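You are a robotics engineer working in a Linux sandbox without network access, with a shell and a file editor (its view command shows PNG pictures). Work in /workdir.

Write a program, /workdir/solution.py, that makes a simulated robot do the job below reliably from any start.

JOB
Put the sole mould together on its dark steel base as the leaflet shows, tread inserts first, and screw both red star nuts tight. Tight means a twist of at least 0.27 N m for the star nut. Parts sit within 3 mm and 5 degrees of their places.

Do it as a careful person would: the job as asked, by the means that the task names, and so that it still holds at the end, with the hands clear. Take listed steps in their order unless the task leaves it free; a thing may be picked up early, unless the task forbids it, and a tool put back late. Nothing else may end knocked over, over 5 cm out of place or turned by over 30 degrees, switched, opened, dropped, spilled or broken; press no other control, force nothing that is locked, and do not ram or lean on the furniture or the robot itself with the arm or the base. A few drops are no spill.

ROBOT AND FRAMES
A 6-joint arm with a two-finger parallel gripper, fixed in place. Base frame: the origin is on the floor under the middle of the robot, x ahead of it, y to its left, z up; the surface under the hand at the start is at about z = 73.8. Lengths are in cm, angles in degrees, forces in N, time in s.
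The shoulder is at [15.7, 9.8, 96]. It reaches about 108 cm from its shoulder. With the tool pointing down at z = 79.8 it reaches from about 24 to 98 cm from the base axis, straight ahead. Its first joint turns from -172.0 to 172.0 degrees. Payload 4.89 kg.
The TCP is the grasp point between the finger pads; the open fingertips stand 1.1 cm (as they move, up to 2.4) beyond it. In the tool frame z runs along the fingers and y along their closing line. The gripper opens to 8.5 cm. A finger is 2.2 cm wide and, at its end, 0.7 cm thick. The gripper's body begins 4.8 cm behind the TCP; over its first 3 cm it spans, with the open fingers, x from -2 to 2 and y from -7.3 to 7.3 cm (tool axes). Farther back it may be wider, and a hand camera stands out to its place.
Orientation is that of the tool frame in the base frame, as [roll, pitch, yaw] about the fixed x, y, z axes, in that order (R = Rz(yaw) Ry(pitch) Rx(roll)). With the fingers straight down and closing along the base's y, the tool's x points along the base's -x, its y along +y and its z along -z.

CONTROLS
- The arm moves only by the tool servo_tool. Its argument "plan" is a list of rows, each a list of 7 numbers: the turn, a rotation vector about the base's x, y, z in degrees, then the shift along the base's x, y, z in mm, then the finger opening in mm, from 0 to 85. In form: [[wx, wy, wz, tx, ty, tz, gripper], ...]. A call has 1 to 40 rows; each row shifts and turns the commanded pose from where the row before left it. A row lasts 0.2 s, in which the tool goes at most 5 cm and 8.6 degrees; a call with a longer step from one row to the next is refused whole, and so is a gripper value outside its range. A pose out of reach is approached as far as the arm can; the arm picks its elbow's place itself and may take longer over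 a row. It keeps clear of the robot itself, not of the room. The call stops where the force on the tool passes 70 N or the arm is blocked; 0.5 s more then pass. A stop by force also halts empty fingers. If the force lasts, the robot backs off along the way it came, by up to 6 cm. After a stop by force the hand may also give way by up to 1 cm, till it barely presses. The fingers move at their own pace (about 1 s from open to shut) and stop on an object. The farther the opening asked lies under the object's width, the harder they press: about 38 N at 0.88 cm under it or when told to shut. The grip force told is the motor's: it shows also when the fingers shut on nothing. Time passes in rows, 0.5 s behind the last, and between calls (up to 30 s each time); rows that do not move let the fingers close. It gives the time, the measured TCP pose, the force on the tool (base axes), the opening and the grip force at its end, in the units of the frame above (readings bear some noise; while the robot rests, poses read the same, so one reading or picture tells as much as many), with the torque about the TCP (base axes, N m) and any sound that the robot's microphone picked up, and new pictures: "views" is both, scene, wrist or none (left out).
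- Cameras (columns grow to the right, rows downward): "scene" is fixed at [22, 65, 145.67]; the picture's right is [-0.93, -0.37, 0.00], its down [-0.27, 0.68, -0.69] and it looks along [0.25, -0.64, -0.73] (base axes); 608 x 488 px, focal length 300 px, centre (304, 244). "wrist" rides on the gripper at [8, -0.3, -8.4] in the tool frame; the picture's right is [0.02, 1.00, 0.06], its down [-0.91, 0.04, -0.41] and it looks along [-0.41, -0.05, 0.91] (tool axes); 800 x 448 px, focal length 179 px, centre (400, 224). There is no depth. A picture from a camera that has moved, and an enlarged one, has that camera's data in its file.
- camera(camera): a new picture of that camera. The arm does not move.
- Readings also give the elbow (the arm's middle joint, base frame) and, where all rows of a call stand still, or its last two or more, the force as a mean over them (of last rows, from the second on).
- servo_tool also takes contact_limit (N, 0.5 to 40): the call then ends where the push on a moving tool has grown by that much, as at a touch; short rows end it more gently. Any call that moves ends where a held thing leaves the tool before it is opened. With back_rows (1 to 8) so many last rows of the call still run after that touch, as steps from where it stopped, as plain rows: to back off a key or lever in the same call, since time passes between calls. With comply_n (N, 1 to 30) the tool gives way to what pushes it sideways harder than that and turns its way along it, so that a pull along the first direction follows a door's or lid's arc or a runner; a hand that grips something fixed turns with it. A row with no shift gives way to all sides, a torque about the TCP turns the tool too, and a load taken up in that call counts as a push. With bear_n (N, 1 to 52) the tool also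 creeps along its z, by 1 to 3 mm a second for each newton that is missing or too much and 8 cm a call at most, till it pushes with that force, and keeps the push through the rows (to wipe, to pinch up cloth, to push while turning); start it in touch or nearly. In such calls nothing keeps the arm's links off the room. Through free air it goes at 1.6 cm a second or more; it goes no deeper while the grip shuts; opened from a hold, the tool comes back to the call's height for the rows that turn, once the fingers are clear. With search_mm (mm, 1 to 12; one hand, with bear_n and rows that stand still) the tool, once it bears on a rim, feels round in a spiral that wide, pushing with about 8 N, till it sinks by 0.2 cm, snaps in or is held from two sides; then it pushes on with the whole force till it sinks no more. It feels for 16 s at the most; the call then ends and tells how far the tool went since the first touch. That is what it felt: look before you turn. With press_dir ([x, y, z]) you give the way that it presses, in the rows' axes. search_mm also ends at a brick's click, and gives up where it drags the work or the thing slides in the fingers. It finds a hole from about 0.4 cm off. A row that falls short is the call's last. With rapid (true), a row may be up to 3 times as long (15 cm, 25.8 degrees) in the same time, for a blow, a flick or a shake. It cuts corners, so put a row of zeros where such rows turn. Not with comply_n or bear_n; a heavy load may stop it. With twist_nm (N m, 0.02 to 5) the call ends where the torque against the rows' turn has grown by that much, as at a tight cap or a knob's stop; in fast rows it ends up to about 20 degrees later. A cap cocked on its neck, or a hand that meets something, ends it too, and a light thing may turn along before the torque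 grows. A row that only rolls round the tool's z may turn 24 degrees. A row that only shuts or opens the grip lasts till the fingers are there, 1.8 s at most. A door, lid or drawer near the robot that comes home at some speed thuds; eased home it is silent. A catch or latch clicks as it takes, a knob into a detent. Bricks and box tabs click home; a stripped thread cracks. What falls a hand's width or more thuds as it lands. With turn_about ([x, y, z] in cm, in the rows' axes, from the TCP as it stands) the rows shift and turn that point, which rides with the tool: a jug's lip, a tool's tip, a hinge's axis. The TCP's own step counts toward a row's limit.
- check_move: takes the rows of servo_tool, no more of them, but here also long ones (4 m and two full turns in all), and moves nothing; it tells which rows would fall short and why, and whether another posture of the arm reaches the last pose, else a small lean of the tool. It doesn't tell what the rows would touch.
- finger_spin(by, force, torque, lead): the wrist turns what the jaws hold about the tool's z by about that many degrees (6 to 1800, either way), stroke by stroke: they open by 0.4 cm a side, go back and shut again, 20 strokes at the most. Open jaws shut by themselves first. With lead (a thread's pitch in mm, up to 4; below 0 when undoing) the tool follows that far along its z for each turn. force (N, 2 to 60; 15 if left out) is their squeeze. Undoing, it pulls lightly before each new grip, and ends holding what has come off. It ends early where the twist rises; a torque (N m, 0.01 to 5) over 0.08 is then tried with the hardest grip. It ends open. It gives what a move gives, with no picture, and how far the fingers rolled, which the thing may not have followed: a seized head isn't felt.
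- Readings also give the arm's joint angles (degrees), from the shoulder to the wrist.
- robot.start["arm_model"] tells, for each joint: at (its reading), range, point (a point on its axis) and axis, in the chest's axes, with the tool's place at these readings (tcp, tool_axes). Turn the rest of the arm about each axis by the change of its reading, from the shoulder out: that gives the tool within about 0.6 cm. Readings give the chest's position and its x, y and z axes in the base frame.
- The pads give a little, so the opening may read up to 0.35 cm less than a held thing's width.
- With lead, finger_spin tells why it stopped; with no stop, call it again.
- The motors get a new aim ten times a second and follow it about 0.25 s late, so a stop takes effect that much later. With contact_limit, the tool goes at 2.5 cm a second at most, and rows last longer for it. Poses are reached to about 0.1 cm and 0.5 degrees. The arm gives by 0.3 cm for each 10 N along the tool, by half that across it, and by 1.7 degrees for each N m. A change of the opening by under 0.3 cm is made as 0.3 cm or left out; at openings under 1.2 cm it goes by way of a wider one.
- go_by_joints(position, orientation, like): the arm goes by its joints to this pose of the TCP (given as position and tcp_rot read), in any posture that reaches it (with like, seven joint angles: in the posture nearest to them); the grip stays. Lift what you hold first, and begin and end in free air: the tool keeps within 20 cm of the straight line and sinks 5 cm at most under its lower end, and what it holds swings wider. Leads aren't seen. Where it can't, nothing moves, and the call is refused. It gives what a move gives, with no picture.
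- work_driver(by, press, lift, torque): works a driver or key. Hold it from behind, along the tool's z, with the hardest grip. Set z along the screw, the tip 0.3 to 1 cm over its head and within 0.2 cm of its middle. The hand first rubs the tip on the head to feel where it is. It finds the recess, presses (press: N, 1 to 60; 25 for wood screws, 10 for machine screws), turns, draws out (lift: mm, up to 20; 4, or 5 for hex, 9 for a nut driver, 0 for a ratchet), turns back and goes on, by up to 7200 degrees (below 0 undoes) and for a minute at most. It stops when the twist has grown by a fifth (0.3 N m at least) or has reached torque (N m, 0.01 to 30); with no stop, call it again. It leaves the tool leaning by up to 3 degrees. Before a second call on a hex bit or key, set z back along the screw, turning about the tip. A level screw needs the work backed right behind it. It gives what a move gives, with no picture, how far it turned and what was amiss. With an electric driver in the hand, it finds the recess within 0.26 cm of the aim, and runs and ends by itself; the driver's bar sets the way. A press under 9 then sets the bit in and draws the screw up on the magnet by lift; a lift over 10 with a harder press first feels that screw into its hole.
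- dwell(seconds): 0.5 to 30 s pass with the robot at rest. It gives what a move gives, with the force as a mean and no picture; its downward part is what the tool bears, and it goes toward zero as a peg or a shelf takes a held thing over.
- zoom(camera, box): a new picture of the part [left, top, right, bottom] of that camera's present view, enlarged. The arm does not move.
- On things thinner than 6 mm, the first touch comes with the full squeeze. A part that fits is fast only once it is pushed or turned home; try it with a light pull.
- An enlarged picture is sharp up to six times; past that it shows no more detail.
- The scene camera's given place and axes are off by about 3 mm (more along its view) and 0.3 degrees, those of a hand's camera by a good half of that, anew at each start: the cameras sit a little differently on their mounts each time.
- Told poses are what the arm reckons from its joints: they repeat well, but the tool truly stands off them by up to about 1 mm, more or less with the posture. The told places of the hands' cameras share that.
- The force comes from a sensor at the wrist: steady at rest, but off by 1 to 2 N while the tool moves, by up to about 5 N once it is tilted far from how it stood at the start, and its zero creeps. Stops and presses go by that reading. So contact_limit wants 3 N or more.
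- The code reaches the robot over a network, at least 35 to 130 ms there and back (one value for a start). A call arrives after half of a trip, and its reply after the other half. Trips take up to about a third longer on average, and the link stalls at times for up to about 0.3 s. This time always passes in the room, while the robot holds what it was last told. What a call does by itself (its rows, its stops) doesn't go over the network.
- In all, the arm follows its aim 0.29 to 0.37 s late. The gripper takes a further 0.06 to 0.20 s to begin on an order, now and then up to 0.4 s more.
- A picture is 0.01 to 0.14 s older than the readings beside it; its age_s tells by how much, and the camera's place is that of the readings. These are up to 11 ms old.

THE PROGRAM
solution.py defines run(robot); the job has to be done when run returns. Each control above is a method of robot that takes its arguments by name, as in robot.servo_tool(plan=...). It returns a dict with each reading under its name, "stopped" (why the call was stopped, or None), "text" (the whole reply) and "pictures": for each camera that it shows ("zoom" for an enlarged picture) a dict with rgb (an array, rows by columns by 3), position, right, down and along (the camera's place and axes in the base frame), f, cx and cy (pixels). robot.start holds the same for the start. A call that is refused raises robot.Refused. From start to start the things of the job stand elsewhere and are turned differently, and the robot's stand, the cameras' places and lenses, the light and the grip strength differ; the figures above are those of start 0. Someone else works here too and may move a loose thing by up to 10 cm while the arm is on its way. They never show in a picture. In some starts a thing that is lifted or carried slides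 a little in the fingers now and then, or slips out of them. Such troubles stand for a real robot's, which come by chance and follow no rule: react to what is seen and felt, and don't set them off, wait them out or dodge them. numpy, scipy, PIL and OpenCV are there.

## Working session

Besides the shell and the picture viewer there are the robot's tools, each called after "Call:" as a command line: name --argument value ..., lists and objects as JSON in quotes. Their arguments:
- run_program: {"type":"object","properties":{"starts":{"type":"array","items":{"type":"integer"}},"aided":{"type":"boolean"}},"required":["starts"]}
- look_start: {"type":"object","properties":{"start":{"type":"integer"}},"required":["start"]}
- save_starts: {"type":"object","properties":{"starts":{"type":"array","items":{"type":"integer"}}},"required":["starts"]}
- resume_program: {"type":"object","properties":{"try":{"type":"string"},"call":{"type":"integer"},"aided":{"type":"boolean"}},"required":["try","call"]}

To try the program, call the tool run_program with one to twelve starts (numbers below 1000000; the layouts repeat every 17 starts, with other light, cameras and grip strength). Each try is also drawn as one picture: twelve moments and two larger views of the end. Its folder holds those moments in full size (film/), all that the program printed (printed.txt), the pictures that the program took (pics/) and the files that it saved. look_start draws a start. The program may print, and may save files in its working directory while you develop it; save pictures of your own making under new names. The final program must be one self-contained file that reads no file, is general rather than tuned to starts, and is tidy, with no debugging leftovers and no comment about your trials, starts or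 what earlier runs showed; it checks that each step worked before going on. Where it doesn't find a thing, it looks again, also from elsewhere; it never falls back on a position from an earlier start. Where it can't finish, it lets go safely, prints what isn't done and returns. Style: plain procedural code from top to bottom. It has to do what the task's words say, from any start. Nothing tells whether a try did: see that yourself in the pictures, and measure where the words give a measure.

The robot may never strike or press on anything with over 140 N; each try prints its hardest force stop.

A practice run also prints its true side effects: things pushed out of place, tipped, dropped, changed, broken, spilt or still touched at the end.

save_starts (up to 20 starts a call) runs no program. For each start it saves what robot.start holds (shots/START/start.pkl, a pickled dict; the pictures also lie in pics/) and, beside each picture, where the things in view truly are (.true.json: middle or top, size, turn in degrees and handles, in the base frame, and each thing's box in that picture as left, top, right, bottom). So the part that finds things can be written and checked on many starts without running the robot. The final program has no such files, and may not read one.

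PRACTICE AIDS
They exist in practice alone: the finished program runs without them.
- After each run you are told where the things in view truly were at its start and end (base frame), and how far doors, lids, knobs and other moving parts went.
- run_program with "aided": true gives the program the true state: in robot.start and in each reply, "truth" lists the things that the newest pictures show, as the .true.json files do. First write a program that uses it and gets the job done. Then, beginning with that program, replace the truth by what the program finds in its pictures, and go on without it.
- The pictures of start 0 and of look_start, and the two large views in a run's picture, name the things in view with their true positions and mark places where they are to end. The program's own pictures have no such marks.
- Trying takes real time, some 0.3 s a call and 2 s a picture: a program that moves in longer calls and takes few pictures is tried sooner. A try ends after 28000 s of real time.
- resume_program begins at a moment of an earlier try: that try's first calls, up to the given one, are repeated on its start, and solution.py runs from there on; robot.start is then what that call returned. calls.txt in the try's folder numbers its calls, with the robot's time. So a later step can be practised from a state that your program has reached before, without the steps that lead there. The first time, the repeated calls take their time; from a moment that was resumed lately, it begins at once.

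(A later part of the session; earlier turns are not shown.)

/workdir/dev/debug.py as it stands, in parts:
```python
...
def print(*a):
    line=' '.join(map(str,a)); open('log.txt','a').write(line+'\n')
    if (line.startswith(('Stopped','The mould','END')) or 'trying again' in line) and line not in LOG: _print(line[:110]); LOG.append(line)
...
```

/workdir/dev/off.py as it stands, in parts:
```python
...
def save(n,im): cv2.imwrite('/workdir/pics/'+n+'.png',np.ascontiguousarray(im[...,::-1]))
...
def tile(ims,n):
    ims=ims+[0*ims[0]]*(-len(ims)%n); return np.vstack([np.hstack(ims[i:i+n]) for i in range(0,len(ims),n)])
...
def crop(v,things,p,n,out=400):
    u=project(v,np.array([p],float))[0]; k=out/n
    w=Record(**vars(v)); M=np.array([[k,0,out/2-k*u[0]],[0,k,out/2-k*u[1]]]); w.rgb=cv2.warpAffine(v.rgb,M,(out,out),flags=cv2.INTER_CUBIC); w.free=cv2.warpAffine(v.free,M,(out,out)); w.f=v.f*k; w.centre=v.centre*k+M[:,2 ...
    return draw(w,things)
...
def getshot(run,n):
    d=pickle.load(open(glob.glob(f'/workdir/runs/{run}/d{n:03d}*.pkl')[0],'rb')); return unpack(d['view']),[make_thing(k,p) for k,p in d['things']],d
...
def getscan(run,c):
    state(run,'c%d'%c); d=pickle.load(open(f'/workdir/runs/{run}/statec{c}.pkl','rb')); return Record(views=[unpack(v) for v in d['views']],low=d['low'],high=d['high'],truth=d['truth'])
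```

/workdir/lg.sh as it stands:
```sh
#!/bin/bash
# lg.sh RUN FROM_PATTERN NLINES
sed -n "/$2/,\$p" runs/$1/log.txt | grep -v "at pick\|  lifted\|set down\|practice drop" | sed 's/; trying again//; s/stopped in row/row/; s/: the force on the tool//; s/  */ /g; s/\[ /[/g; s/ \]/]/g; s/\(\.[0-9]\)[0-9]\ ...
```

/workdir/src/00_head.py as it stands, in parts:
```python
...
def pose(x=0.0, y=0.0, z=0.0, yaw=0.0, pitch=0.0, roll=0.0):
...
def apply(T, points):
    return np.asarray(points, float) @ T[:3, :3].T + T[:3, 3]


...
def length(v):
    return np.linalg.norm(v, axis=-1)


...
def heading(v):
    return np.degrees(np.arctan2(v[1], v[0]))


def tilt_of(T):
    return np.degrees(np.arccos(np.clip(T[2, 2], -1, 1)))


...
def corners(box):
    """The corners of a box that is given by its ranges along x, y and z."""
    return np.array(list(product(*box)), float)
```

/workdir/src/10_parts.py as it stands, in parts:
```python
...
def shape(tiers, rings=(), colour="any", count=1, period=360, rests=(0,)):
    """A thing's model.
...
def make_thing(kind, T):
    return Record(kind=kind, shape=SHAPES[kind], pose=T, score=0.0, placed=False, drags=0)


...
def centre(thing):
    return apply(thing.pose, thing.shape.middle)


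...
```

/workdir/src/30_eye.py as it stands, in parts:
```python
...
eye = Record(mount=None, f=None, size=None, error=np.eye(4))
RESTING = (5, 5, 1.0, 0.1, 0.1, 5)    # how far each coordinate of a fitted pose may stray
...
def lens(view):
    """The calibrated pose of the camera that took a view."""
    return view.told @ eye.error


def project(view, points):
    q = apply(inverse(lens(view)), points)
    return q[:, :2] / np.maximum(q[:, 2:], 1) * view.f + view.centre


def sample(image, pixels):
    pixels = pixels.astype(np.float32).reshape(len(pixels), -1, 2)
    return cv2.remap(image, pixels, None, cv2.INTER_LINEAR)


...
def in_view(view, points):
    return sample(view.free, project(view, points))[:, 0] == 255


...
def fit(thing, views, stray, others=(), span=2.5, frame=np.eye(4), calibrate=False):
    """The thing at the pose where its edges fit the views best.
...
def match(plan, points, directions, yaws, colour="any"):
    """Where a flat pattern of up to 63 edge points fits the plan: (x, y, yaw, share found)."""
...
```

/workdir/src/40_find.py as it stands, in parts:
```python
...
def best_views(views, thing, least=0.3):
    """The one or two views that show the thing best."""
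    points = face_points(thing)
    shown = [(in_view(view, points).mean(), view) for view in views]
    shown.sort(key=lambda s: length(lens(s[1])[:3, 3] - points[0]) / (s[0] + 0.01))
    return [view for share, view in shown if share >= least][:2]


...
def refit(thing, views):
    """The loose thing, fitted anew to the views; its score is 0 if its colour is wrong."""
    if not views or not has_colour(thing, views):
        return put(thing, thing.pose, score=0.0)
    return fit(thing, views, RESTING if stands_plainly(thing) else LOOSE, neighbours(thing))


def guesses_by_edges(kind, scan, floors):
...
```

View /workdir/pics/t.png

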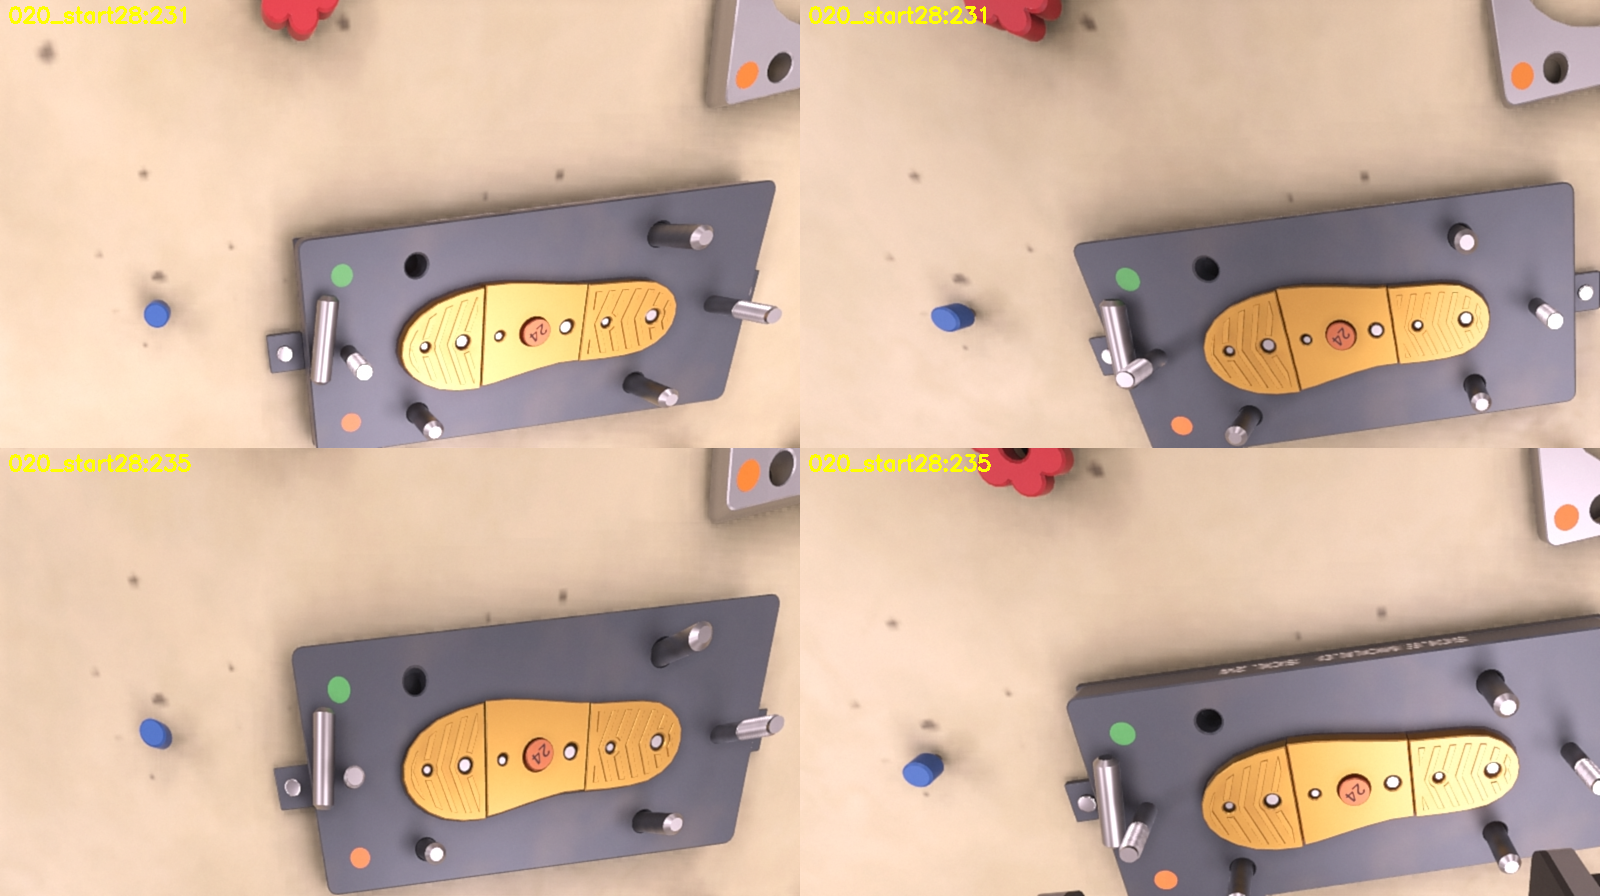

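```bash
cd /workdir && cat > dev/t19.py <<'E'
exec(open('/workdir/dev/off.py').read())
sc=getscan('020_start28',231)
for sh,T in guesses_by_edges('guide pin',sc,[12,24,36,46])[:8]:
    t=make_thing('guide pin',T); f=refit(t,best_views(sc.views,t)); print(round(sh,2),centre(t),round(heading(T[:,2])),round(f.score,2),centre(f),round(tilt_of(f.pose)))
ims=[]
for f in sorted(glob.glob('/workdir/runs/020_*/d*pick_guidepin.pkl')):
    run=f.split('/')[3]; v,t,d=getshot(run,int(f.split('/d')[-1][:3])); eye.error=d['error']
    if tilt_of(t[0].pose)>60 and '28' not in run:
        ims.append(crop(v,[],centre(t[0]),360,300)); print(len(ims),run,f.split('/d')[-1][:3])
save('t',tile(ims[:12],4))
E
cd dev; python t19.py
```

```text
0.89 [555.36 -32.46 770.4 ] -180 0.72 [553.92 -32.63 768.33] 93
0.83 [551.36  53.54 782.4 ] 7 0.51 [552.34  54.58 781.13] 85
0.82 [555.36  49.54 782.4 ] -177 0.62 [554.57  49.47 782.05] 88
0.81 [549.36 -38.46 770.4 ] -20 0.5 [549.18 -38.62 770.56] 100
0.79 [555.36  55.54 782.4 ] -177 0.57 [554.74  55.03 781.64] 87
0.79 [545.36 123.54 782.4 ] 3 0.7 [544.59 124.38 779.02] 102
0.78 [557.36  43.54 782.4 ] -177 0.57 [556.06  43.36 780.88] 85
0.77 [549.36 -32.46 770.4 ] -17 0.53 [549.96 -33.49 770.66] 88
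1 020_start20 026
2 020_start20 040
3 020_start26 059
4 020_start27 043
5 020_start27 048
6 020_start27 054
7 020_start27 059
8 020_start27 063
9 020_start27 068
10 020_start27 075
11 020_start27 079
12 020_start27 089
13 020_start27 094
14 020_start27 111
```

View /workdir/pics/t.png

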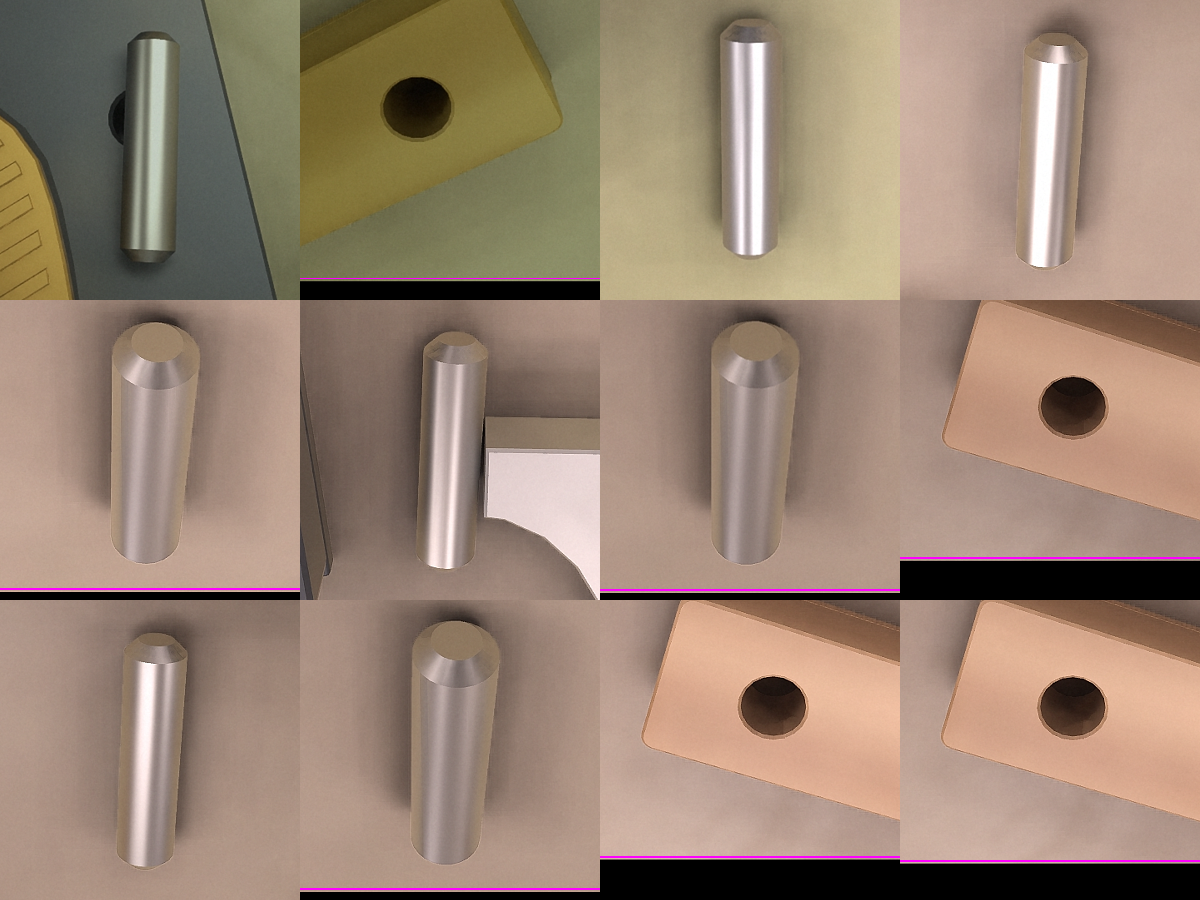

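```bash
cd /workdir && sed -n '/== step 4/,$p' runs/020_start27/log.txt > /tmp/l.txt; mkdir -p runs/tmp; cp /tmp/l.txt runs/tmp/log.txt; ./lg.sh tmp "step 4" 400 150 | grep -v "scan c\|gripped\|over\|^world" | sed 's/calls [0-9]* //; s/ gaps.*put/ put/' | head -100
```

```text
== step 4 real 413 cpu 60 MB 266
guide pin t 516.5 at [790.25 393.3 760.5] tilt 0 cost 2.2 pick [790.2 393.3 788.0 17.8 -0. 0.] put [702.7 113.8 789.8 2.7 0. 0.] de
 close look 1.0 [-0.29 -0.2 0.0] [-0. 0. -0.1]
 DROP 5 of 12
 examine [(0.86, 90, -0.3), (0.71, 90, -0.2), (0.56, 91, -0.6)]
guide pin t 556.8 at [735.3 234.8 735.78] tilt 90 cost 2.3 pick [730.4 223.0 758.6 67.4 -0. 0.] put [662.8 -191.4 758.7 -30. -0.2 -
 close look 0.99 [-0.2 -0.0 0.4] [0.0 -0.0 -0.0]
 hold 1.0 [0.06 -0.1 0.0] [-0. -0.1 0.0] 11.5
 down [663.3 -191.5] 0.2 [-0.2, -0.6, 0.9] [0.07, -0.02, -0.01] None 579.6
 after 0.99 [0.0 0.0 0.] [0. 0. -0.0]
 examine [(0.91, 90, -0.5), (0.7, 90, -0.4), (0.5, 90, -1.2)]
guide pin t 588.9 at [674.12 -197.8 735.6] tilt 90 cost 16.5 pick [653.4 -185.8 757.0 -29.9 -37. -0.] put [720.6 125.5 786.2 33.4 5
 close look 1.0 [-0.31 0.0 0.4] [-0.0 -0.1 -0.0]
 hold 0.99 [0.0 -0.1 0.1] [-0.1 -0.0 -0.1] 11.5
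 down [720.7 125.6] 0.2 [1.2, 2.6, 2.2] [-0.14, 0.0, 0.14] None 617.6
 after 0.99 [-0.1 0.4 0.] [0. -0. -0.0]
== step 5 real 484 cpu 67 MB 266
guide pin t 621.1 at [868.79 -193.5 759.9] tilt 0 cost 2.2 pick [868.7 -193.5 787.5 -27.1 -0. 0.] put [709.5 -26.0 789.8 -12.2 0. -
 close look 1.0 [-0.35 -0.1 0.0] [-0. 0. 0.0]
 DROP 5 of 10
 examine [(0.91, 90, -0.1), (0.69, 90, -0.1)]
guide pin t 655.9 at [759.54 -59.9 736.0] tilt 90 cost 12.5 pick [761.0 -40.2 758.9 -94.3 -0. 0.] put [656.8 -187.8 758.7 -30. -0.2
 close look 0.99 [-0.1 0.2 0.3] [0.0 -0.1 -0.0]
 hold 0.99 [-0.3 -0.0 0.0] [-0. -0.2 0.0] 11.5
 down [656.3 -187.1] 0.8 [-0.4, 0.1, 2.6] [-0.05, -0.05, 0.0] None 681.9
 after 0.97 [-0.0 0.6 0.] [-0. -0. -0.4]
 examine [(0.92, 90, -0.1)]
guide pin t 691.3 at [674.08 -197.2 735.9] tilt 90 cost 16.4 pick [653.4 -185.2 757.4 -30.3 -37. 0.] put [725.6 -40.1 786.2 -41.3 5
 close look 1.0 [-0.32 0.1 0.3] [-0.1 -0.0 -0.0]
 hold 1.0 [0.01 0.0 0.0] [-0.0 -0.3 -0.0] 11.5
 down [724.8 -39.5] 0.4 [-3.1, 1.5, 3.0] [-0.12, -0.18, -0.15] None 718.7
 after 1.0 [-0.43 0.8 0.] [-0. -0. 0.0]
== step 6 real 553 cpu 74 MB 266
guide pin t 721.9 at [787.51 442.9 760.6] tilt 0 cost 2.2 pick [787.5 442.9 788.2 17.6 -0. 0.] put [614.8 109.5 789.8 2.7 0. 0.0] d
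 close look 1.0 [0.18 0.1 0.0] [0. 0. 0.3]
 DROP 11 of 16
guide pin t 783.9 at [790.6 291.68 759.5] tilt 0 cost 2.2 pick [790.6 291.6 787.1 17.8 -0. 0.] put [614.8 109.5 789.8 2.7 -0. -0.] 
 close look 0.5 [26.04 3.2 -23.8] [-5.2 128.4 125.1]
guide pin: it is no longer where it was
 examine [(0.51, 0, 3.3)]
 examine [(0.91, 90, 0.3), (0.68, 90, 0.3)]
guide pin t 812.5 at [717.45 232.6 736.4] tilt 90 cost 3.0 pick [717.7 219.8 759.3 91.2 -0. 0.] put [663.2 -190.5 758.7 -30. -0.4 -
 close look 0.99 [0.1 -0.1 0.2] [-0.1 0.9 0.0]
 hold 1.0 [-0.14 0.0 0.1] [-0. -0.2 -0.0] 12.0
 down [663.3 -190.7] 0.9 [-0.2, 0.7, 3.6] [-0.04, 0.1, -0.02] None 838.2
 after 1.0 [-0.87 -2.2 0.] [-0. -0. 0.0]
 examine [(0.91, 90, -0.1), (0.7, 90, -0.1)]
 examine [(0.92, 90, 0.4), (0.53, 90, -3.1), (0.52, 91, -0.8)]
guide pin t 852.1 at [672.92 -200.1 736.5] tilt 90 cost 15.8 pick [652.7 -188.5 757.2 -29.9 -37. -0.] put [635.1 105.9 785.7 -10.1 
 close look 0.98 [-0.2 0.0 -0.0] [-0.3 -0.1 -0.0]
 hold 0.99 [0.1 -0.0 0.2] [0.0 -0.5 0.0] 12.0
 down [635.6 105.8] 0.6 [-1.8, 2.5, 3.1] [-0.18, -0.04, 0.17] None 879.9
 after 1.0 [-0.14 -0.3 0.] [0. -0. -0.1]
== step 7 real 676 cpu 92 MB 274
guide pin t 883.4 at [871.25 -243.5 759.9] tilt 0 cost 2.2 pick [871.2 -243.5 787.4 -27.1 -0. 0.] put [621.7 -30.3 789.8 -12.2 0. -
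 close look 1.0 [-0.15 -0.0 0.0] [-0. 0. 0.0]
 DROP 15 of 15
guide pin t 945.2 at [790.66 291.8 759.6] tilt 0 cost 2.2 pick [790.6 291.8 787.1 17.8 0. 0.] put [621.7 -30.3 789.8 -12.2 0.0 -0.]
 close look 0.5 [26.09 3.3 -23.8] [-5.4 128.0 125.7]
guide pin: it is no longer where it was
 examine [(0.54, 0, 3.3)]
 examine [(0.5, 0, 3.3), (0.49, 0, 4.4)]
guide pin t 1001.4 at [790.79 291.6 759.6] tilt 0 cost 2.2 pick [790.7 291.6 787.1 17.5 -0. 0.] put [621.7 -30.3 789.8 -12.2 0.0 -0
 close look 0.53 [0.2 0.0 0.0] [-0. -0. -0.0]
guide pin: it is no longer where it was
 examine [(0.49, 0, 4.0)]
 examine [(0.55, 0, 4.3), (0.49, 0, 3.9)]
guide pin t 1053.7 at [790.58 291.5 760.5] tilt 0 cost 2.2 pick [790.5 291.5 788.1 17.9 -0. 0.] put [621.7 -30.3 789.8 -12.2 0.0 -0
 close look 0.52 [26.0 3.7 -24.8] [7.2 -126.5 -127.2]
guide pin: it is no longer where it was
 examine [(0.53, 0, 3.7)]
 examine [(0.55, 0, 3.5), (0.54, 0, 3.8), (0.52, 0, 3.8)]
guide pin t 1086.1 at [794.5 296.84 760.4] tilt 0 cost 2.2 pick [794.5 296.8 787.9 17.7 0. 0.] put [621.7 -30.3 789.8 -12.2 0.0 -0.
 close look 0.52 [22.0 -1.8 -24.7] [-5.8 128.1 125.8]
guide pin: it is no longer where it was
 examine [(0.52, 0, 4.1)]
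guide pin t 1133.0 at [790.63 291.7 759.8] tilt 0 cost 2.2 pick [790.6 291.7 787.3 17.7 0. 0.] put [621.7 -30.3 789.8 -12.2 0.0 0.]
 close look 0.51 [1.1 0.1 0.0] [0. 0. 0.0]
guide pin: it is no longer where it was
 examine [(0.51, 0, 3.6), (0.5, 0, 3.6)]
guide pin t 1183.9 at [790.67 291.8 759.6] tilt 0 cost 2.2 pick [790.6 291.8 787.1 17.7 0. 0.] put [621.7 -30.3 789.8 -12.2 0.0 -0.
 close look 0.49 [1.1 0.2 0.0] [0. 0. 0.0]
guide pin: it is no longer where it was
 examine [(0.51, 0, 3.4), (0.51, 0, 3.4)]
guide pin t 1235.5 at [790.73 291.6 759.8] tilt 0 cost 2.2 pick [790.7 291.6 787.3 17.8 -0. 0.] put [621.7 -30.3 789.8 -12.2 0.0 -0
 close look 0.51 [0.7 0.4 0.0] [-0. -0. -0.0]
guide pin: it is no longer where it was
 examine [(0.49, 0, 3.4), (0.48, 0, 3.5)]
guide pin t 1286.6 at [790.76 291.6 759.7] tilt 0 cost 2.2 pick [790.7 291.6 787.2 17.8 -0. 0.] put [621.7 -30.3 789.8 -12.2 0.0 -0
 close look 0.54 [0.0 -0.1 -0.0] [-0. -0. 0.]
guide pin: it is no longer where it was
 examine [(0.53, 0, 3.6)]
 examine [(0.53, 0, 4.2), (0.52, 0, 4.0)]
guide pin t 1342.9 at [790.5 291.61 760.4] tilt 0 cost 2.2 pick [790.5 291.6 788.0 18.2 0. 0.] put [621.7 -30.3 789.8 -12.2 0.0 -0.
 close look 0.5 [26.17 3.8 -24.6] [-6.1 127.5 126.0]
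guide pin: it is no longer where it was
Stopped: the guide pin could not be put in its seat. Not done: guide pin, orange wall, green wall, top plate, vent pin, sprue bush, collar, star nut, 
END real 1075 cpu 178 MB 277
```

```bash
cd /workdir && cat > lg.sh <<'E'
#!/bin/bash
# lg.sh RUN FROM_PATTERN NLINES [WIDTH]
sed -n "/$2/,\$p" runs/$1/log.txt | grep -v "at pick\|  lifted\|set down\|practice drop\|^world" | sed 's/; trying again//; s/stopped in row/row/; s/: the force on the tool//; s/  */ /g; s/\[ /[/g; s/ \]/]/g; s/ gaps . . / /; s/ depth.*//; s/ t [0-9.]* calls/ @/; s/^ scan \(c[0-9]*\).*/ \1/; s/; the commanded.*//' | python3 -c "
import sys,re
out=''
for l in sys.stdin:
    l=re.sub(r'\[[^\]]*\]',lambda m:re.sub(r'-?\d+\.\d*',lambda n:'%g'%(round(float(n[0]),1 if abs(float(n[0]))<20 else 0)+0),m[0]).replace(',',''),l)[:${4:-150}].rstrip()
    out+=l+('' if re.match(r' c\d+$',l) else '\n')
print('\n'.join(out.split('\n')[:$3]))"
E
./lg.sh 020_start20 "step 4" 75; echo ------; ./lg.sh 020_start22 "step 2" 45
```

```text
== step 4 calls 166 real 268 cpu 46 MB 270
guide pin @ 166 at [715 276 779] tilt 0 cost 2.1 pick [715 276 806 14.1 0 0] put [609 2.5 808 -15.7 0 0]
 close look 1.0 [-0.4 0 0.1] [0 0 -0.1]
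 gripped 12.0 of 12.0 48.5 [-0.3 -0.2 1.4]
 DROP 10 of 12
 c187 c191 examine [(0.9 89 24) (0.6 89 24)]
guide pin @ 191 at [610 -5.9 779] tilt 89 cost 20.7 pick [604 -29 798 -105 45 0] put [591 -2.4 805 14.4 -44 0]
 close look 0.97 [0.3 0.2 0] [0 -0.1 0.1]
 gripped 11.5 of 12.0 48.9 [1 -0.7 4.6]
 hold 1.0 [0.7 0 -0.5] [0 -2.3 0] 11.5
 over [592 -2] [-0.5 0.2 21] [0.3 0.1 -0.1] drop 0 [-0.7 -1.2 0.5] 367.3
 down [592 -2.4] -0.0 [-0.2 -1.3 3.4] [0.2 0 0.1] None 370.5
 after 1.0 [-0.9 -0.1 0] [0 0 -0.1]
== step 5 calls 210 real 318 cpu 50 MB 270
guide pin @ 210 at [756 -315 778] tilt 0 cost 2.2 pick [756 -315 806 -31 0 0] put [608 -138 808 -31 0 0]
 close look 1.0 [0 0.3 0] [0 0 0.2]
 gripped 12.0 of 12.0 56.8 [-0.7 -0.3 1.3]
 DROP 10 of 10
 c228 c232 c236 examine []
guide pin @ 257 at [755 -364 778] tilt 0 cost 2.2 pick [755 -364 806 -31 0 0] put [608 -138 808 -31 0 0]
 close look 0.99 [0.2 -0.1 0.1] [0 0 0.2]
 gripped 12.0 of 12.0 48.7 [-0.5 0.1 1.3]
guide pin: it could not be lifted
 c272guide pin @ 272 at [755 -365 779] tilt 0 cost 2.2 pick [755 -365 806 -31 0 0] put [608 -138 808 -31 0 0]
 close look 0.99 [0.2 0.2 0.1] [0 0 0.1]
 gripped 11.5 of 12.0 48.2 [-0.2 -0.5 1.9]
 hold 0.8 [0.8 0 0.1] [0 -4.8 0] 11.5
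 over [610 -139] [-3.6 -5 21] [-0.4 -1.6 -0.5] drop 0 [22 -22 18.8] 496.9
 down [605 -144] 21.0 [-0.4 -2.5 2.6] [0 -0.1 0] row 3 498.2
 search [-5.6 -6.1 21] [2.7 -0.6 8.9] [0.1 -0.1 0] 515.5 ['the tool went since the first touch: [-0.1 -0.1 0]']
 down [604 -145] 20.7 [0.8 -0.3 2.6] [0 0 0] row 3 516.9
 hold 0.9 [-6.6 0.1 -0.6] [0 -19.5 0] 11.5
 !! stopped 297 row 1 passed its limit at 71 N (the readings are from after the stop)
 over [612 -141] [-0.6 -4.6 23] [-4.8 0.7 0.4] drop 0 [-0.1 -3.3 2] 525.3
 down [612 -145] 22.0 [0.5 -1.8 1.3] [-0.1 0 0] row 4 526.7
 search [0.5 -5 19.6] [2.9 -0.2 8.7] [0 0 0] 544.0 ['the tool went since the first touch: [0.1 -0.1 -0.2]', 'stops so far: 1, the hardest at 71 N']
 down [614 -145] 20.0 [0.6 -0.4 3] [-0.1 0 0] row 4 545.4
 hold 0.9 [-5 0 0.8] [0 -15.4 0] 12.0
 over [616 -142] [-0.1 -4.1 22] [-3.9 -1.1 0.8] drop 0 [11 -58 16.8] 553.6
 down [620 -144] 23.9 [8.7 0.5 2.3] [-0.1 -0.1 0.1] row 1 554.3
 search [7.2 -2.6 14.2] [0.7 -0.5 2] [-0.1 0.1 0] 558.0 ['the tool went since the first touch: [0.2 0 -0.6]', 'stops so far: 1, the hardest at 71 N',
 down [623 -145] 14.2 [1.4 -0.1 1.1] [-0.1 0.1 0] row 3 559.3
 twist 25
 down [625 -141] 14.2 [0.3 0.5 0.2] [-0.1 0 0.1] row 4 562.5
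 twist -25
 down [620 -148] 14.3 [1.5 -0.5 2.4] [-0.2 0.1 0.1] row 4 566.2
 twist 45
 down [625 -137] 14.6 [1.1 0.5 -0.9] [-0.2 0 0.1] row 3 570.5
 twist -45
 down [617 -151] 14.6 [1.4 -1.7 2.2] [-0.1 0.1 0.1] row 4 575.2
 hold 0.95 [-0.2 0.1 -0.7] [0 -4.6 0] 11.5
 over [610 -148] [1.6 -3.1 22] [-2.1 -2.3 -0.8] drop 0 [27 -36 13.9] 582.5
 down [612 -152] 19.9 [3 -2.8 1.9] [-0.1 0.1 0.1] row 5 584.2
 search [4.1 -7.2 15.1] [0.4 0.5 11.8] [0 0.2 0.1] 601.9 ['the tool went since the first touch: [0.2 -0.2 0]', 'stops so far: 1, the hardest at 71 N']
 down [614 -156] 15.1 [1.6 -1.2 2.9] [-0.1 0.2 0.1] row 4 603.3
 twist 25
 down [619 -154] 15.4 [1.9 -0.8 1.7] [-0.1 0.1 0.1] row 3 606.4
 twist -25
 down [610 -156] 15.1 [1.5 -1.8 2.5] [0 0.2 0.2] row 3 610.0
 twist 45
 down [621 -151] 15.4 [1.4 -1 0.8] [0 0.1 0] row 3 614.2
 twist -45
 down [605 -156] 15.1 [1.5 -2.1 2.5] [0 0.3 0.2] row 4 619.0
guide pin: it does not go into its seat
 c347 c351 examine [(0.8 0 4.5) (0.6 0 4.5) (0.5 0 4.6)]
guide pin @ 351 at [755 -314 779] tilt 0 cost 2.2 pick [755 -314 807 -31 0 0] put [608 -138 808 -31 0 0]
 close look 0.53 [23 -3 -25] [89 -1.8 -0.6]
guide pin: it is no longer where it was
 c359 examine [(0.8 0 4.6)]
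guide pin @ 359 at [754 -365 779] tilt 0 cost 2.2 pick [754 -365 807 -31 0 0] put [608 -138 808 -31 0 0]
 close look 0.78 [0.1 0.1 0] [0 0 0.1]
 gripped 9.7 of 12.0 35.9 [-0.4 -0.6 2.2]
 !! stopped 371 row 10: the held thing left the tool
guide pin: the arm was stopped on its way: row 10: the held thing left the tool
 c378 c382 c407 examine [(0.6 81 -4.4)]
------
== step 2 calls 124 real 204 cpu 39 MB 273
drag toe insert @ 124 [698 108 735] [698 108 763 0 0 0] [0 70 0]
 dragged [3.2 69 0.4] [-0.8 -3.2 20] None
 c134toe insert @ 134 at [700 177 735] tilt 0 cost 8.0 pick [705 181 751 31 0 0] put [652 -101 775 88 0 0]
 close look 0.98 [0.1 0.4 0.4] [0 0 0]
 gripped 58.3 of 57.3 91.1 [-0.4 -0.4 1.1]
 DROP 4 of 12
 c151 c155 examine [(0.5 90 -1.6) (0.5 90 -0.8)]
 c159toe insert @ 180 at [718 148 735] tilt 0 cost 7.5 pick [711 147 751 8 0 0] put [652 -101 775 -92 0 0]
 close look 0.87 [-0.2 -1.7 0.7] [-178 -24 0]
toe insert: it is no longer where it was
toe insert @ 183 at [718 147 735] tilt 180 cost 3.9 pick [711 146 751 7.5 0 0] put [442 -220 751 -45 0 0]
 close look 0.95 [-0.1 0 0.1] [0 0 -0.1]
 gripped 58.8 of 57.3 91.1 [-0.7 -0.8 0.5]
 hold 0.98 [1 0.1 0.7] [0 2 -0.5] 58.3
 over [443 -221] [-0.1 0 2.2] [-0.1 0.1 0] drop 0 [0.2 -0.2 -1] 334.1
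 down [442 -221] 0.5 [0 -0.2 -0.5] [0 0 0] None 335.4
 after 0.89 [0.1 -0.2 0] [0 0 0.2]
toe insert @ 201 at [447 -225 735] tilt 180 cost 3.9 pick [442 -220 751 -45 0 0] put [472 76 751 -15 0 0]
 close look 0.85 [0 -0.1 0.3] [0 0 -0.1]
 gripped 58.8 of 57.3 91.0 [-0.3 -0.3 0.4]
 !! stopped 212 row 5: the held thing left the tool
toe insert: the arm was stopped on its way: row 5: the held thing left the tool
 c219toe insert @ 219 at [437 -190 735] tilt 180 cost 19.8 pick [440 -191 752 -36 53 0] put [462 79 753 -15 -37 0]
 close look 0.86 [0.1 0 0.4] [0 0 0.4]
 gripped 57.1 of 57.3 78.4 [-2.4 -0.6 1.4]
 hold 0.9 [1.5 0.7 1.3] [0.3 -2.7 -2.7] 55.9
 over [463 78] [0.1 0 2.9] [0 0 0] drop 0.2 [0.5 -0.3 -1.6] 384.0
 down [463 78] 1.3 [1.1 -0.4 2.6] [0.1 0 0] None 385.3
 search [-1.6 -0.7 1.5] [1.2 0.1 4.9] [0.1 0 -0.1] 402.1 ['the tool went since the first touch: [-0.2 -0.1 0]']
 down [461 78] 1.1 [1 -0.1 9.2] [0.2 -0.1 -0.1] None 403.2
 hold 1.0 [-0.2 0.3 0.3] [0.1 -0.1 -0.3] 55.9
 over [462 78] [0.3 -0.6 2.9] [-0.1 0 -0.1] drop 0.2 [1 -0.2 -1.6] 409.7
 down [463 78] 1.3 [1.7 -0.4 2.7] [0.1 0.1 0] None 411.0
 search [-1.5 -0.8 1.5] [1.2 0.2 6.1] [0.2 -0.1 0] 428.0 ['the tool went since the first touch: [-0.2 0 0]']
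 down [460 78] 0.8 [0.9 -0.9 9.6] [0.3 -0.1 0] None 429.1
 after 0.92 [0.1 -0.3 0] [0 0 -3.4]
 c251 examine [(0.8 91 0.8) (0.5 92 -0.7)]
toe insert @ 251 at [478 73 751] tilt 91 cost 3.6 pick [478 74 763 -18.8 0 0] put [447 -225 762 -45 -1 0.1]
 close look 0.95 [-1 0.3 1.7] [-0.3 -0.6 0]
 gripped 55.7 of 57.3 87.4 [-0.3 -0.6 1.2]
 hold 0.98 [0.6 0.3 0.2] [0 -1.7 0.4] 55.7
 over [447 -225] [-0.6 0.1 2.6] [-0.3 0.1 0.3] drop 0 [0.1 0.2 3] 461.8
 down [447 -226] 2.4 [-0.4 -0.1 0.6] [0 -0.1 0] row 3 463.1
 search [0.4 -2.8 2.5] [0.1 0.3 7.9] [0 -0.1 0] 480.4 ['the tool went since the first touch: [0.1 -0.2 0]']
```

```bash
cd /workdir && ./lg.sh 020_start22 "calls 251" 300 | grep -v "^ over\|^ down\|^ search\|gripped" | head -40; echo -----; ./lg.sh 020_start26 "step 4" 300 | grep -v "^ over\|^ down\|^ search\|twist" | head -60
```

```text
toe insert @ 251 at [478 73 751] tilt 91 cost 3.6 pick [478 74 763 -18.8 0 0] put [447 -225 762 -45 -1 0.1]
 close look 0.95 [-1 0.3 1.7] [-0.3 -0.6 0]
 hold 0.98 [0.6 0.3 0.2] [0 -1.7 0.4] 55.7
 hold 0.99 [0.2 0.1 0] [0 -0.5 -0.2] 55.7
 hold 0.99 [0 0.1 -0.1] [0 -0.1 0] 55.7
 hold 1.0 [0.3 0 0.1] [0 -0.1 -0.1] 55.7
toe insert: it does not go into its seat
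 c314 c318 examine [(0.9 91 1.3) (0.5 87 -3.1) (0.5 87 0.9)]
toe insert @ 318 at [480 73 752] tilt 91 cost 3.7 pick [481 74 763 -19.1 0 0] put [447 -225 762 -45 -0.9 -0.9]
 close look 0.93 [-0.7 0.3 0.8] [-1.4 -0.2 -0.2]
 hold 0.98 [0.8 0.3 0.2] [0 -2.2 0.1] 55.7
 hold 0.99 [0.1 0.2 -0.1] [0 -0.2 0] 55.7
 hold 0.98 [-0.1 0.1 -0.1] [0 -0.1 -0.1] 55.7
 hold 0.98 [-0.3 -0.2 0.2] [0 -0.1 0] 55.7
toe insert: it does not go into its seat
 c377 c381 examine [(0.8 91 1) (0.5 87 -1.1) (0.5 87 -1.4)]
toe insert @ 381 at [481 73 752] tilt 91 cost 3.6 pick [481 73 763 -18.8 0 0] put [447 -225 762 -45 -0.9 -0.3]
 close look 0.95 [-0.6 -0.1 1.3] [-0.8 -0.4 -0.2]
 hold 0.99 [0.5 0.4 0.1] [0 -2 0.3] 55.7
 hold 0.98 [0.5 0 0.2] [0 -0.3 -0.1] 55.7
 hold 0.99 [-0.2 0 0] [0 -0.1 -0.1] 55.2
 hold 0.97 [-0.1 -0.1 -0.1] [0 0 0] 55.2
toe insert: it does not go into its seat
 c444 c448 examine [(0.8 91 1) (0.5 88 1.6)]
toe insert @ 448 at [483 72 752] tilt 91 cost 3.6 pick [483 73 763 -19.2 0 0] put [447 -225 762 -45 -0.8 -0.6]
 close look 0.96 [-0.8 0.2 1.1] [-1 -0.2 0.1]
 hold 0.98 [0.8 0.1 0.2] [0 -2 0.2] 55.9
 hold 0.99 [0.3 0.4 -0.1] [0 -0.1 0] 55.9
 hold 0.98 [0.1 0 0.3] [0 -0.3 -0.1] 55.9
 hold 0.98 [-0.2 0.1 0] [0 -0.1 0.1] 55.7
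toe insert: it does not go into its seat
Stopped: the toe insert could not be put in its seat. Not done: toe insert, size slug, guide pin, orange wall, green wall, top plate, vent pin, sprue
END calls 498 real 900 cpu 81 MB 277

-----
== step 4 calls 195 real 310 cpu 44 MB 272
guide pin @ 195 at [688 274 767] tilt 0 cost 2.1 pick [688 274 795 14.7 0 0] put [584 -0.6 796 -15.6 0 0]
 close look 1.0 [-0.5 -0.4 0] [0 0 0.1]
 gripped 12.0 of 12.0 26.9 [-0.4 0 0.7]
 DROP 11 of 12
 c212 c216 c241 examine [(0.5 0 4.6)]
guide pin @ 241 at [688 273 767] tilt 0 cost 2.1 pick [688 273 795 14.5 0 0] put [584 -0.6 796 -15.6 0 0]
 close look 0.42 [0 0 0] [0 0 0]
 gripped 2.8 of 12.0 0.1 [-1 -0.1 0.4]
guide pin: the fingers did not close on it
 c257 c261 examine [(0.5 0 4.7) (0.5 0 4.6)]
 c265 c290 examine [(0.5 0 5.1)]
guide pin @ 290 at [688 274 768] tilt 0 cost 2.1 pick [688 274 795 14.5 0 0] put [584 -0.6 796 -15.6 0 0]
 close look 0.4 [0 0 0] [0 0 0]
 gripped 2.8 of 12.0 0.0 [-0.7 0 0.4]
guide pin: the fingers did not close on it
 c303 c307 examine [(0.5 0 4.4) (0.5 0 4.5)]
 c311 c336 examine []
 c361 examine [(0.9 0 4.8)]
guide pin @ 361 at [689 323 767] tilt 0 cost 2.1 pick [689 323 794 13.6 0 0] put [584 -0.6 796 -15.6 0 0]
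 close look 1.0 [-0.3 -0.1 0.1] [0 0 0.2]
 gripped 12.0 of 12.0 26.3 [-0.5 0.1 0.4]
 hold 0.84 [-0.1 -0.1 -0.1] [-0.1 0.2 0] 12.5
 !! stopped 380 row 1 passed its limit at 78 N (the readings are from after the stop)
 hold 0.99 [0.6 0.3 0.5] [-0.2 -0.7 0] 12.0
 hold 0.86 [-5.5 -0.1 -2.9] [0.1 -25 0] 12.0
 hold 0.79 [1 0.1 0.3] [0 -0.9 0] 11.6
guide pin: it does not go into its seat
 c428 c432 c436 examine [(0.9 89 -0.9) (0.7 89 -0.8)]
guide pin @ 436 at [733 -317 767] tilt 0 cost 2.2 pick [733 -317 794 -31 0 0] put [584 -0.6 796 -15.6 0 0]
 close look 1.0 [-0.3 -0.3 0] [0 0 -0.3]
 gripped 12.0 of 12.0 25.6 [-0.2 0.1 0.6]
 DROP 13 of 13
 c453 examine [(0.9 90 0.1) (0.7 90 0.1)]
 c457 c461 examine [(0.9 89 -0.3) (0.6 89 -0.8)]
 c465 c469 examine [(0.9 90 0.2) (0.6 89 -0.4)]
 c494 examine [(0.9 90 0.4) (0.7 90 0.4) (0.5 85 -0.3)]
guide pin @ 494 at [654 18.1 743] tilt 90 cost 2.0 pick [665 11.5 766 -31 0 0] put [506 -359 765 -45 -0.1 -0.3]
 close look 0.92 [0.2 -0.1 -0.4] [-0.5 -0.4 0]
 gripped 12.0 of 12.0 27.1 [-0.6 0.6 0.2]
 hold 0.92 [0.2 0.1 0.3] [0 -0.5 0] 12.0
 after 0.81 [0.1 0.1 0] [0 0 0.3]
guide pin @ 515 at [691 274 767] tilt 0 cost 2.1 pick [691 274 795 14.4 0 0] put [584 -0.6 796 -15.6 0 0]
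 close look 0.3 [0 0 0] [0 0 0]
guide pin: it is no longer where it was
 c523 examine [(0.9 90 -0.2) (0.5 89 -1)]
 c527 c531 examine [(0.5 0 4.8) (0.5 0 5)]
 c535 c539 examine [(0.9 89 -0.5) (0.7 89 -0.4)]
guide pin @ 560 at [691 274 768] tilt 0 cost 2.1 pick [691 274 795 14.4 0 0] put [584 -0.6 796 -15.6 0 0]
 close look 0.21 [0 0 0] [0 0 0]
guide pin: it is no longer where it was
 c568 examine [(0.9 89 -0.5) (0.7 89 -0.4)]
 c572 c576 examine [(0.5 0 4.9) (0.5 0 4.9)]
 c580 c584 examine [(0.9 89 -0.5) (0.5 89 -1) (0.5 89 -0.6)]
 c609 examine [(0.5 0 5.1)]
guide pin @ 609 at [688 274 768] tilt 0 cost 2.1 pick [688 274 795 14.5 0 0] put [584 -0.6 796 -15.6 0 -0.1]
 close look 0.42 [0 0 0] [0 0 0]
 gripped 2.0 of 12.0 0.0 [-0.4 0 0.5]
guide pin: the fingers did not close on it
 c623 examine [(0.9 89 -0.3) (0.7 89 -0.3)]
```

```bash
cd /workdir && cat > dev/t20.py <<'E'
exec(open('/workdir/dev/off.py').read())
MARKS={'heel insert':(-54,0,8),'toe insert':(54,14,8),'size slug':(0,0,5.5)}
def contrast(thing,view):
    x,y,r=MARKS[thing.kind]; z=thing.shape.body.high*(thing.pose[2,2]>0)
    grid=corners([np.arange(-.7*r,.7*r,.25)+x,np.arange(-.7*r,.7*r,.25)+y,[z]]); n=int(len(grid)**.5+.5)
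    P=apply(thing.pose,grid)
    if in_view(view,P).mean()<.95: return None
    patch=sample(view.rgb,project(view,P)).reshape(n,n,3).astype(np.float32)
    d=cv2.GaussianBlur(patch,(0,0),1)-cv2.GaussianBlur(patch,(0,0),4)
    return length(d).std()/view.grain, np.sqrt((d**2).sum(2).mean())/view.grain, view.f/length(lens(view)[:3,3]-P[0]), patch
res={}
for f in sorted(glob.glob('/workdir/runs/0[12]*/d*_*_*.pkl')):
    if not any(k in f for k in('heel','toe','slug')) or 'hold' in f: continue
    run=f.split('/')[3]; n=int(f.split('/d')[-1][:3]); v,t,d=getshot(run,n); eye.error=d['error']; t=t[0]
    if abs(t.pose[2,2])<.9 or fit(t,[v],RESTING).score<.7: continue
    c=contrast(t,v)
    if c: res.setdefault((t.kind,t.pose[2,2]>0),[]).append((round(float(c[1]),1),round(c[2],1),run[1:3]+run[9:]+':%d'%n,c[3]))
ims=[]
for k,r in res.items():
    r.sort(key=lambda x:x[0]); print(k,len(r),[x[:3] for x in r[:6]],'median',r[len(r)//2][0],'max',r[-1][0]); ims+=[cv2.resize(x[3],(120,120)).astype(np.uint8) for x in (r*8)[:8]]
save('t',tile(ims,8))
E
cd dev; python t20.py | sed 's/np.float64//g'
```

```text
('heel insert', np.True_) 61 [(6.7, (3.7), '1924:3'), (8.2, (5.4), '119:8'), (8.5, (5.4), '139:5'), (8.5, (5.4), '1521:5'), (8.8, (3.1), '2020:12'), (8.9, (5.4), '1921:5')] median 18.4 max 52.1
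('toe insert', np.True_) 48 [(10.8, (3.0), '2020:17'), (11.8, (3.0), '2026:19'), (12.1, (3.7), '1921:6'), (13.0, (3.7), '1521:6'), (15.2, (4.8), '1523:17'), (15.7, (4.8), '119:11')] median 22.7 max 52.9
('size slug', np.True_) 52 [(1.1, (5.3), '2027:38'), (1.1, (5.1), '2027:39'), (1.4, (7.3), '2027:34'), (1.6, (7.5), '2027:37'), (1.7, (5.8), '2027:35'), (20.2, (5.4), '2020:22')] median 41.8 max 105.2
('toe insert', np.False_) 5 [(1.4, (2.8), '2022:22'), (1.8, (3.6), '2022:18'), (1.8, (5.2), '2022:20'), (1.8, (3.6), '2022:21'), (1.9, (3.6), '2022:17')] median 1.8 max 1.9
```

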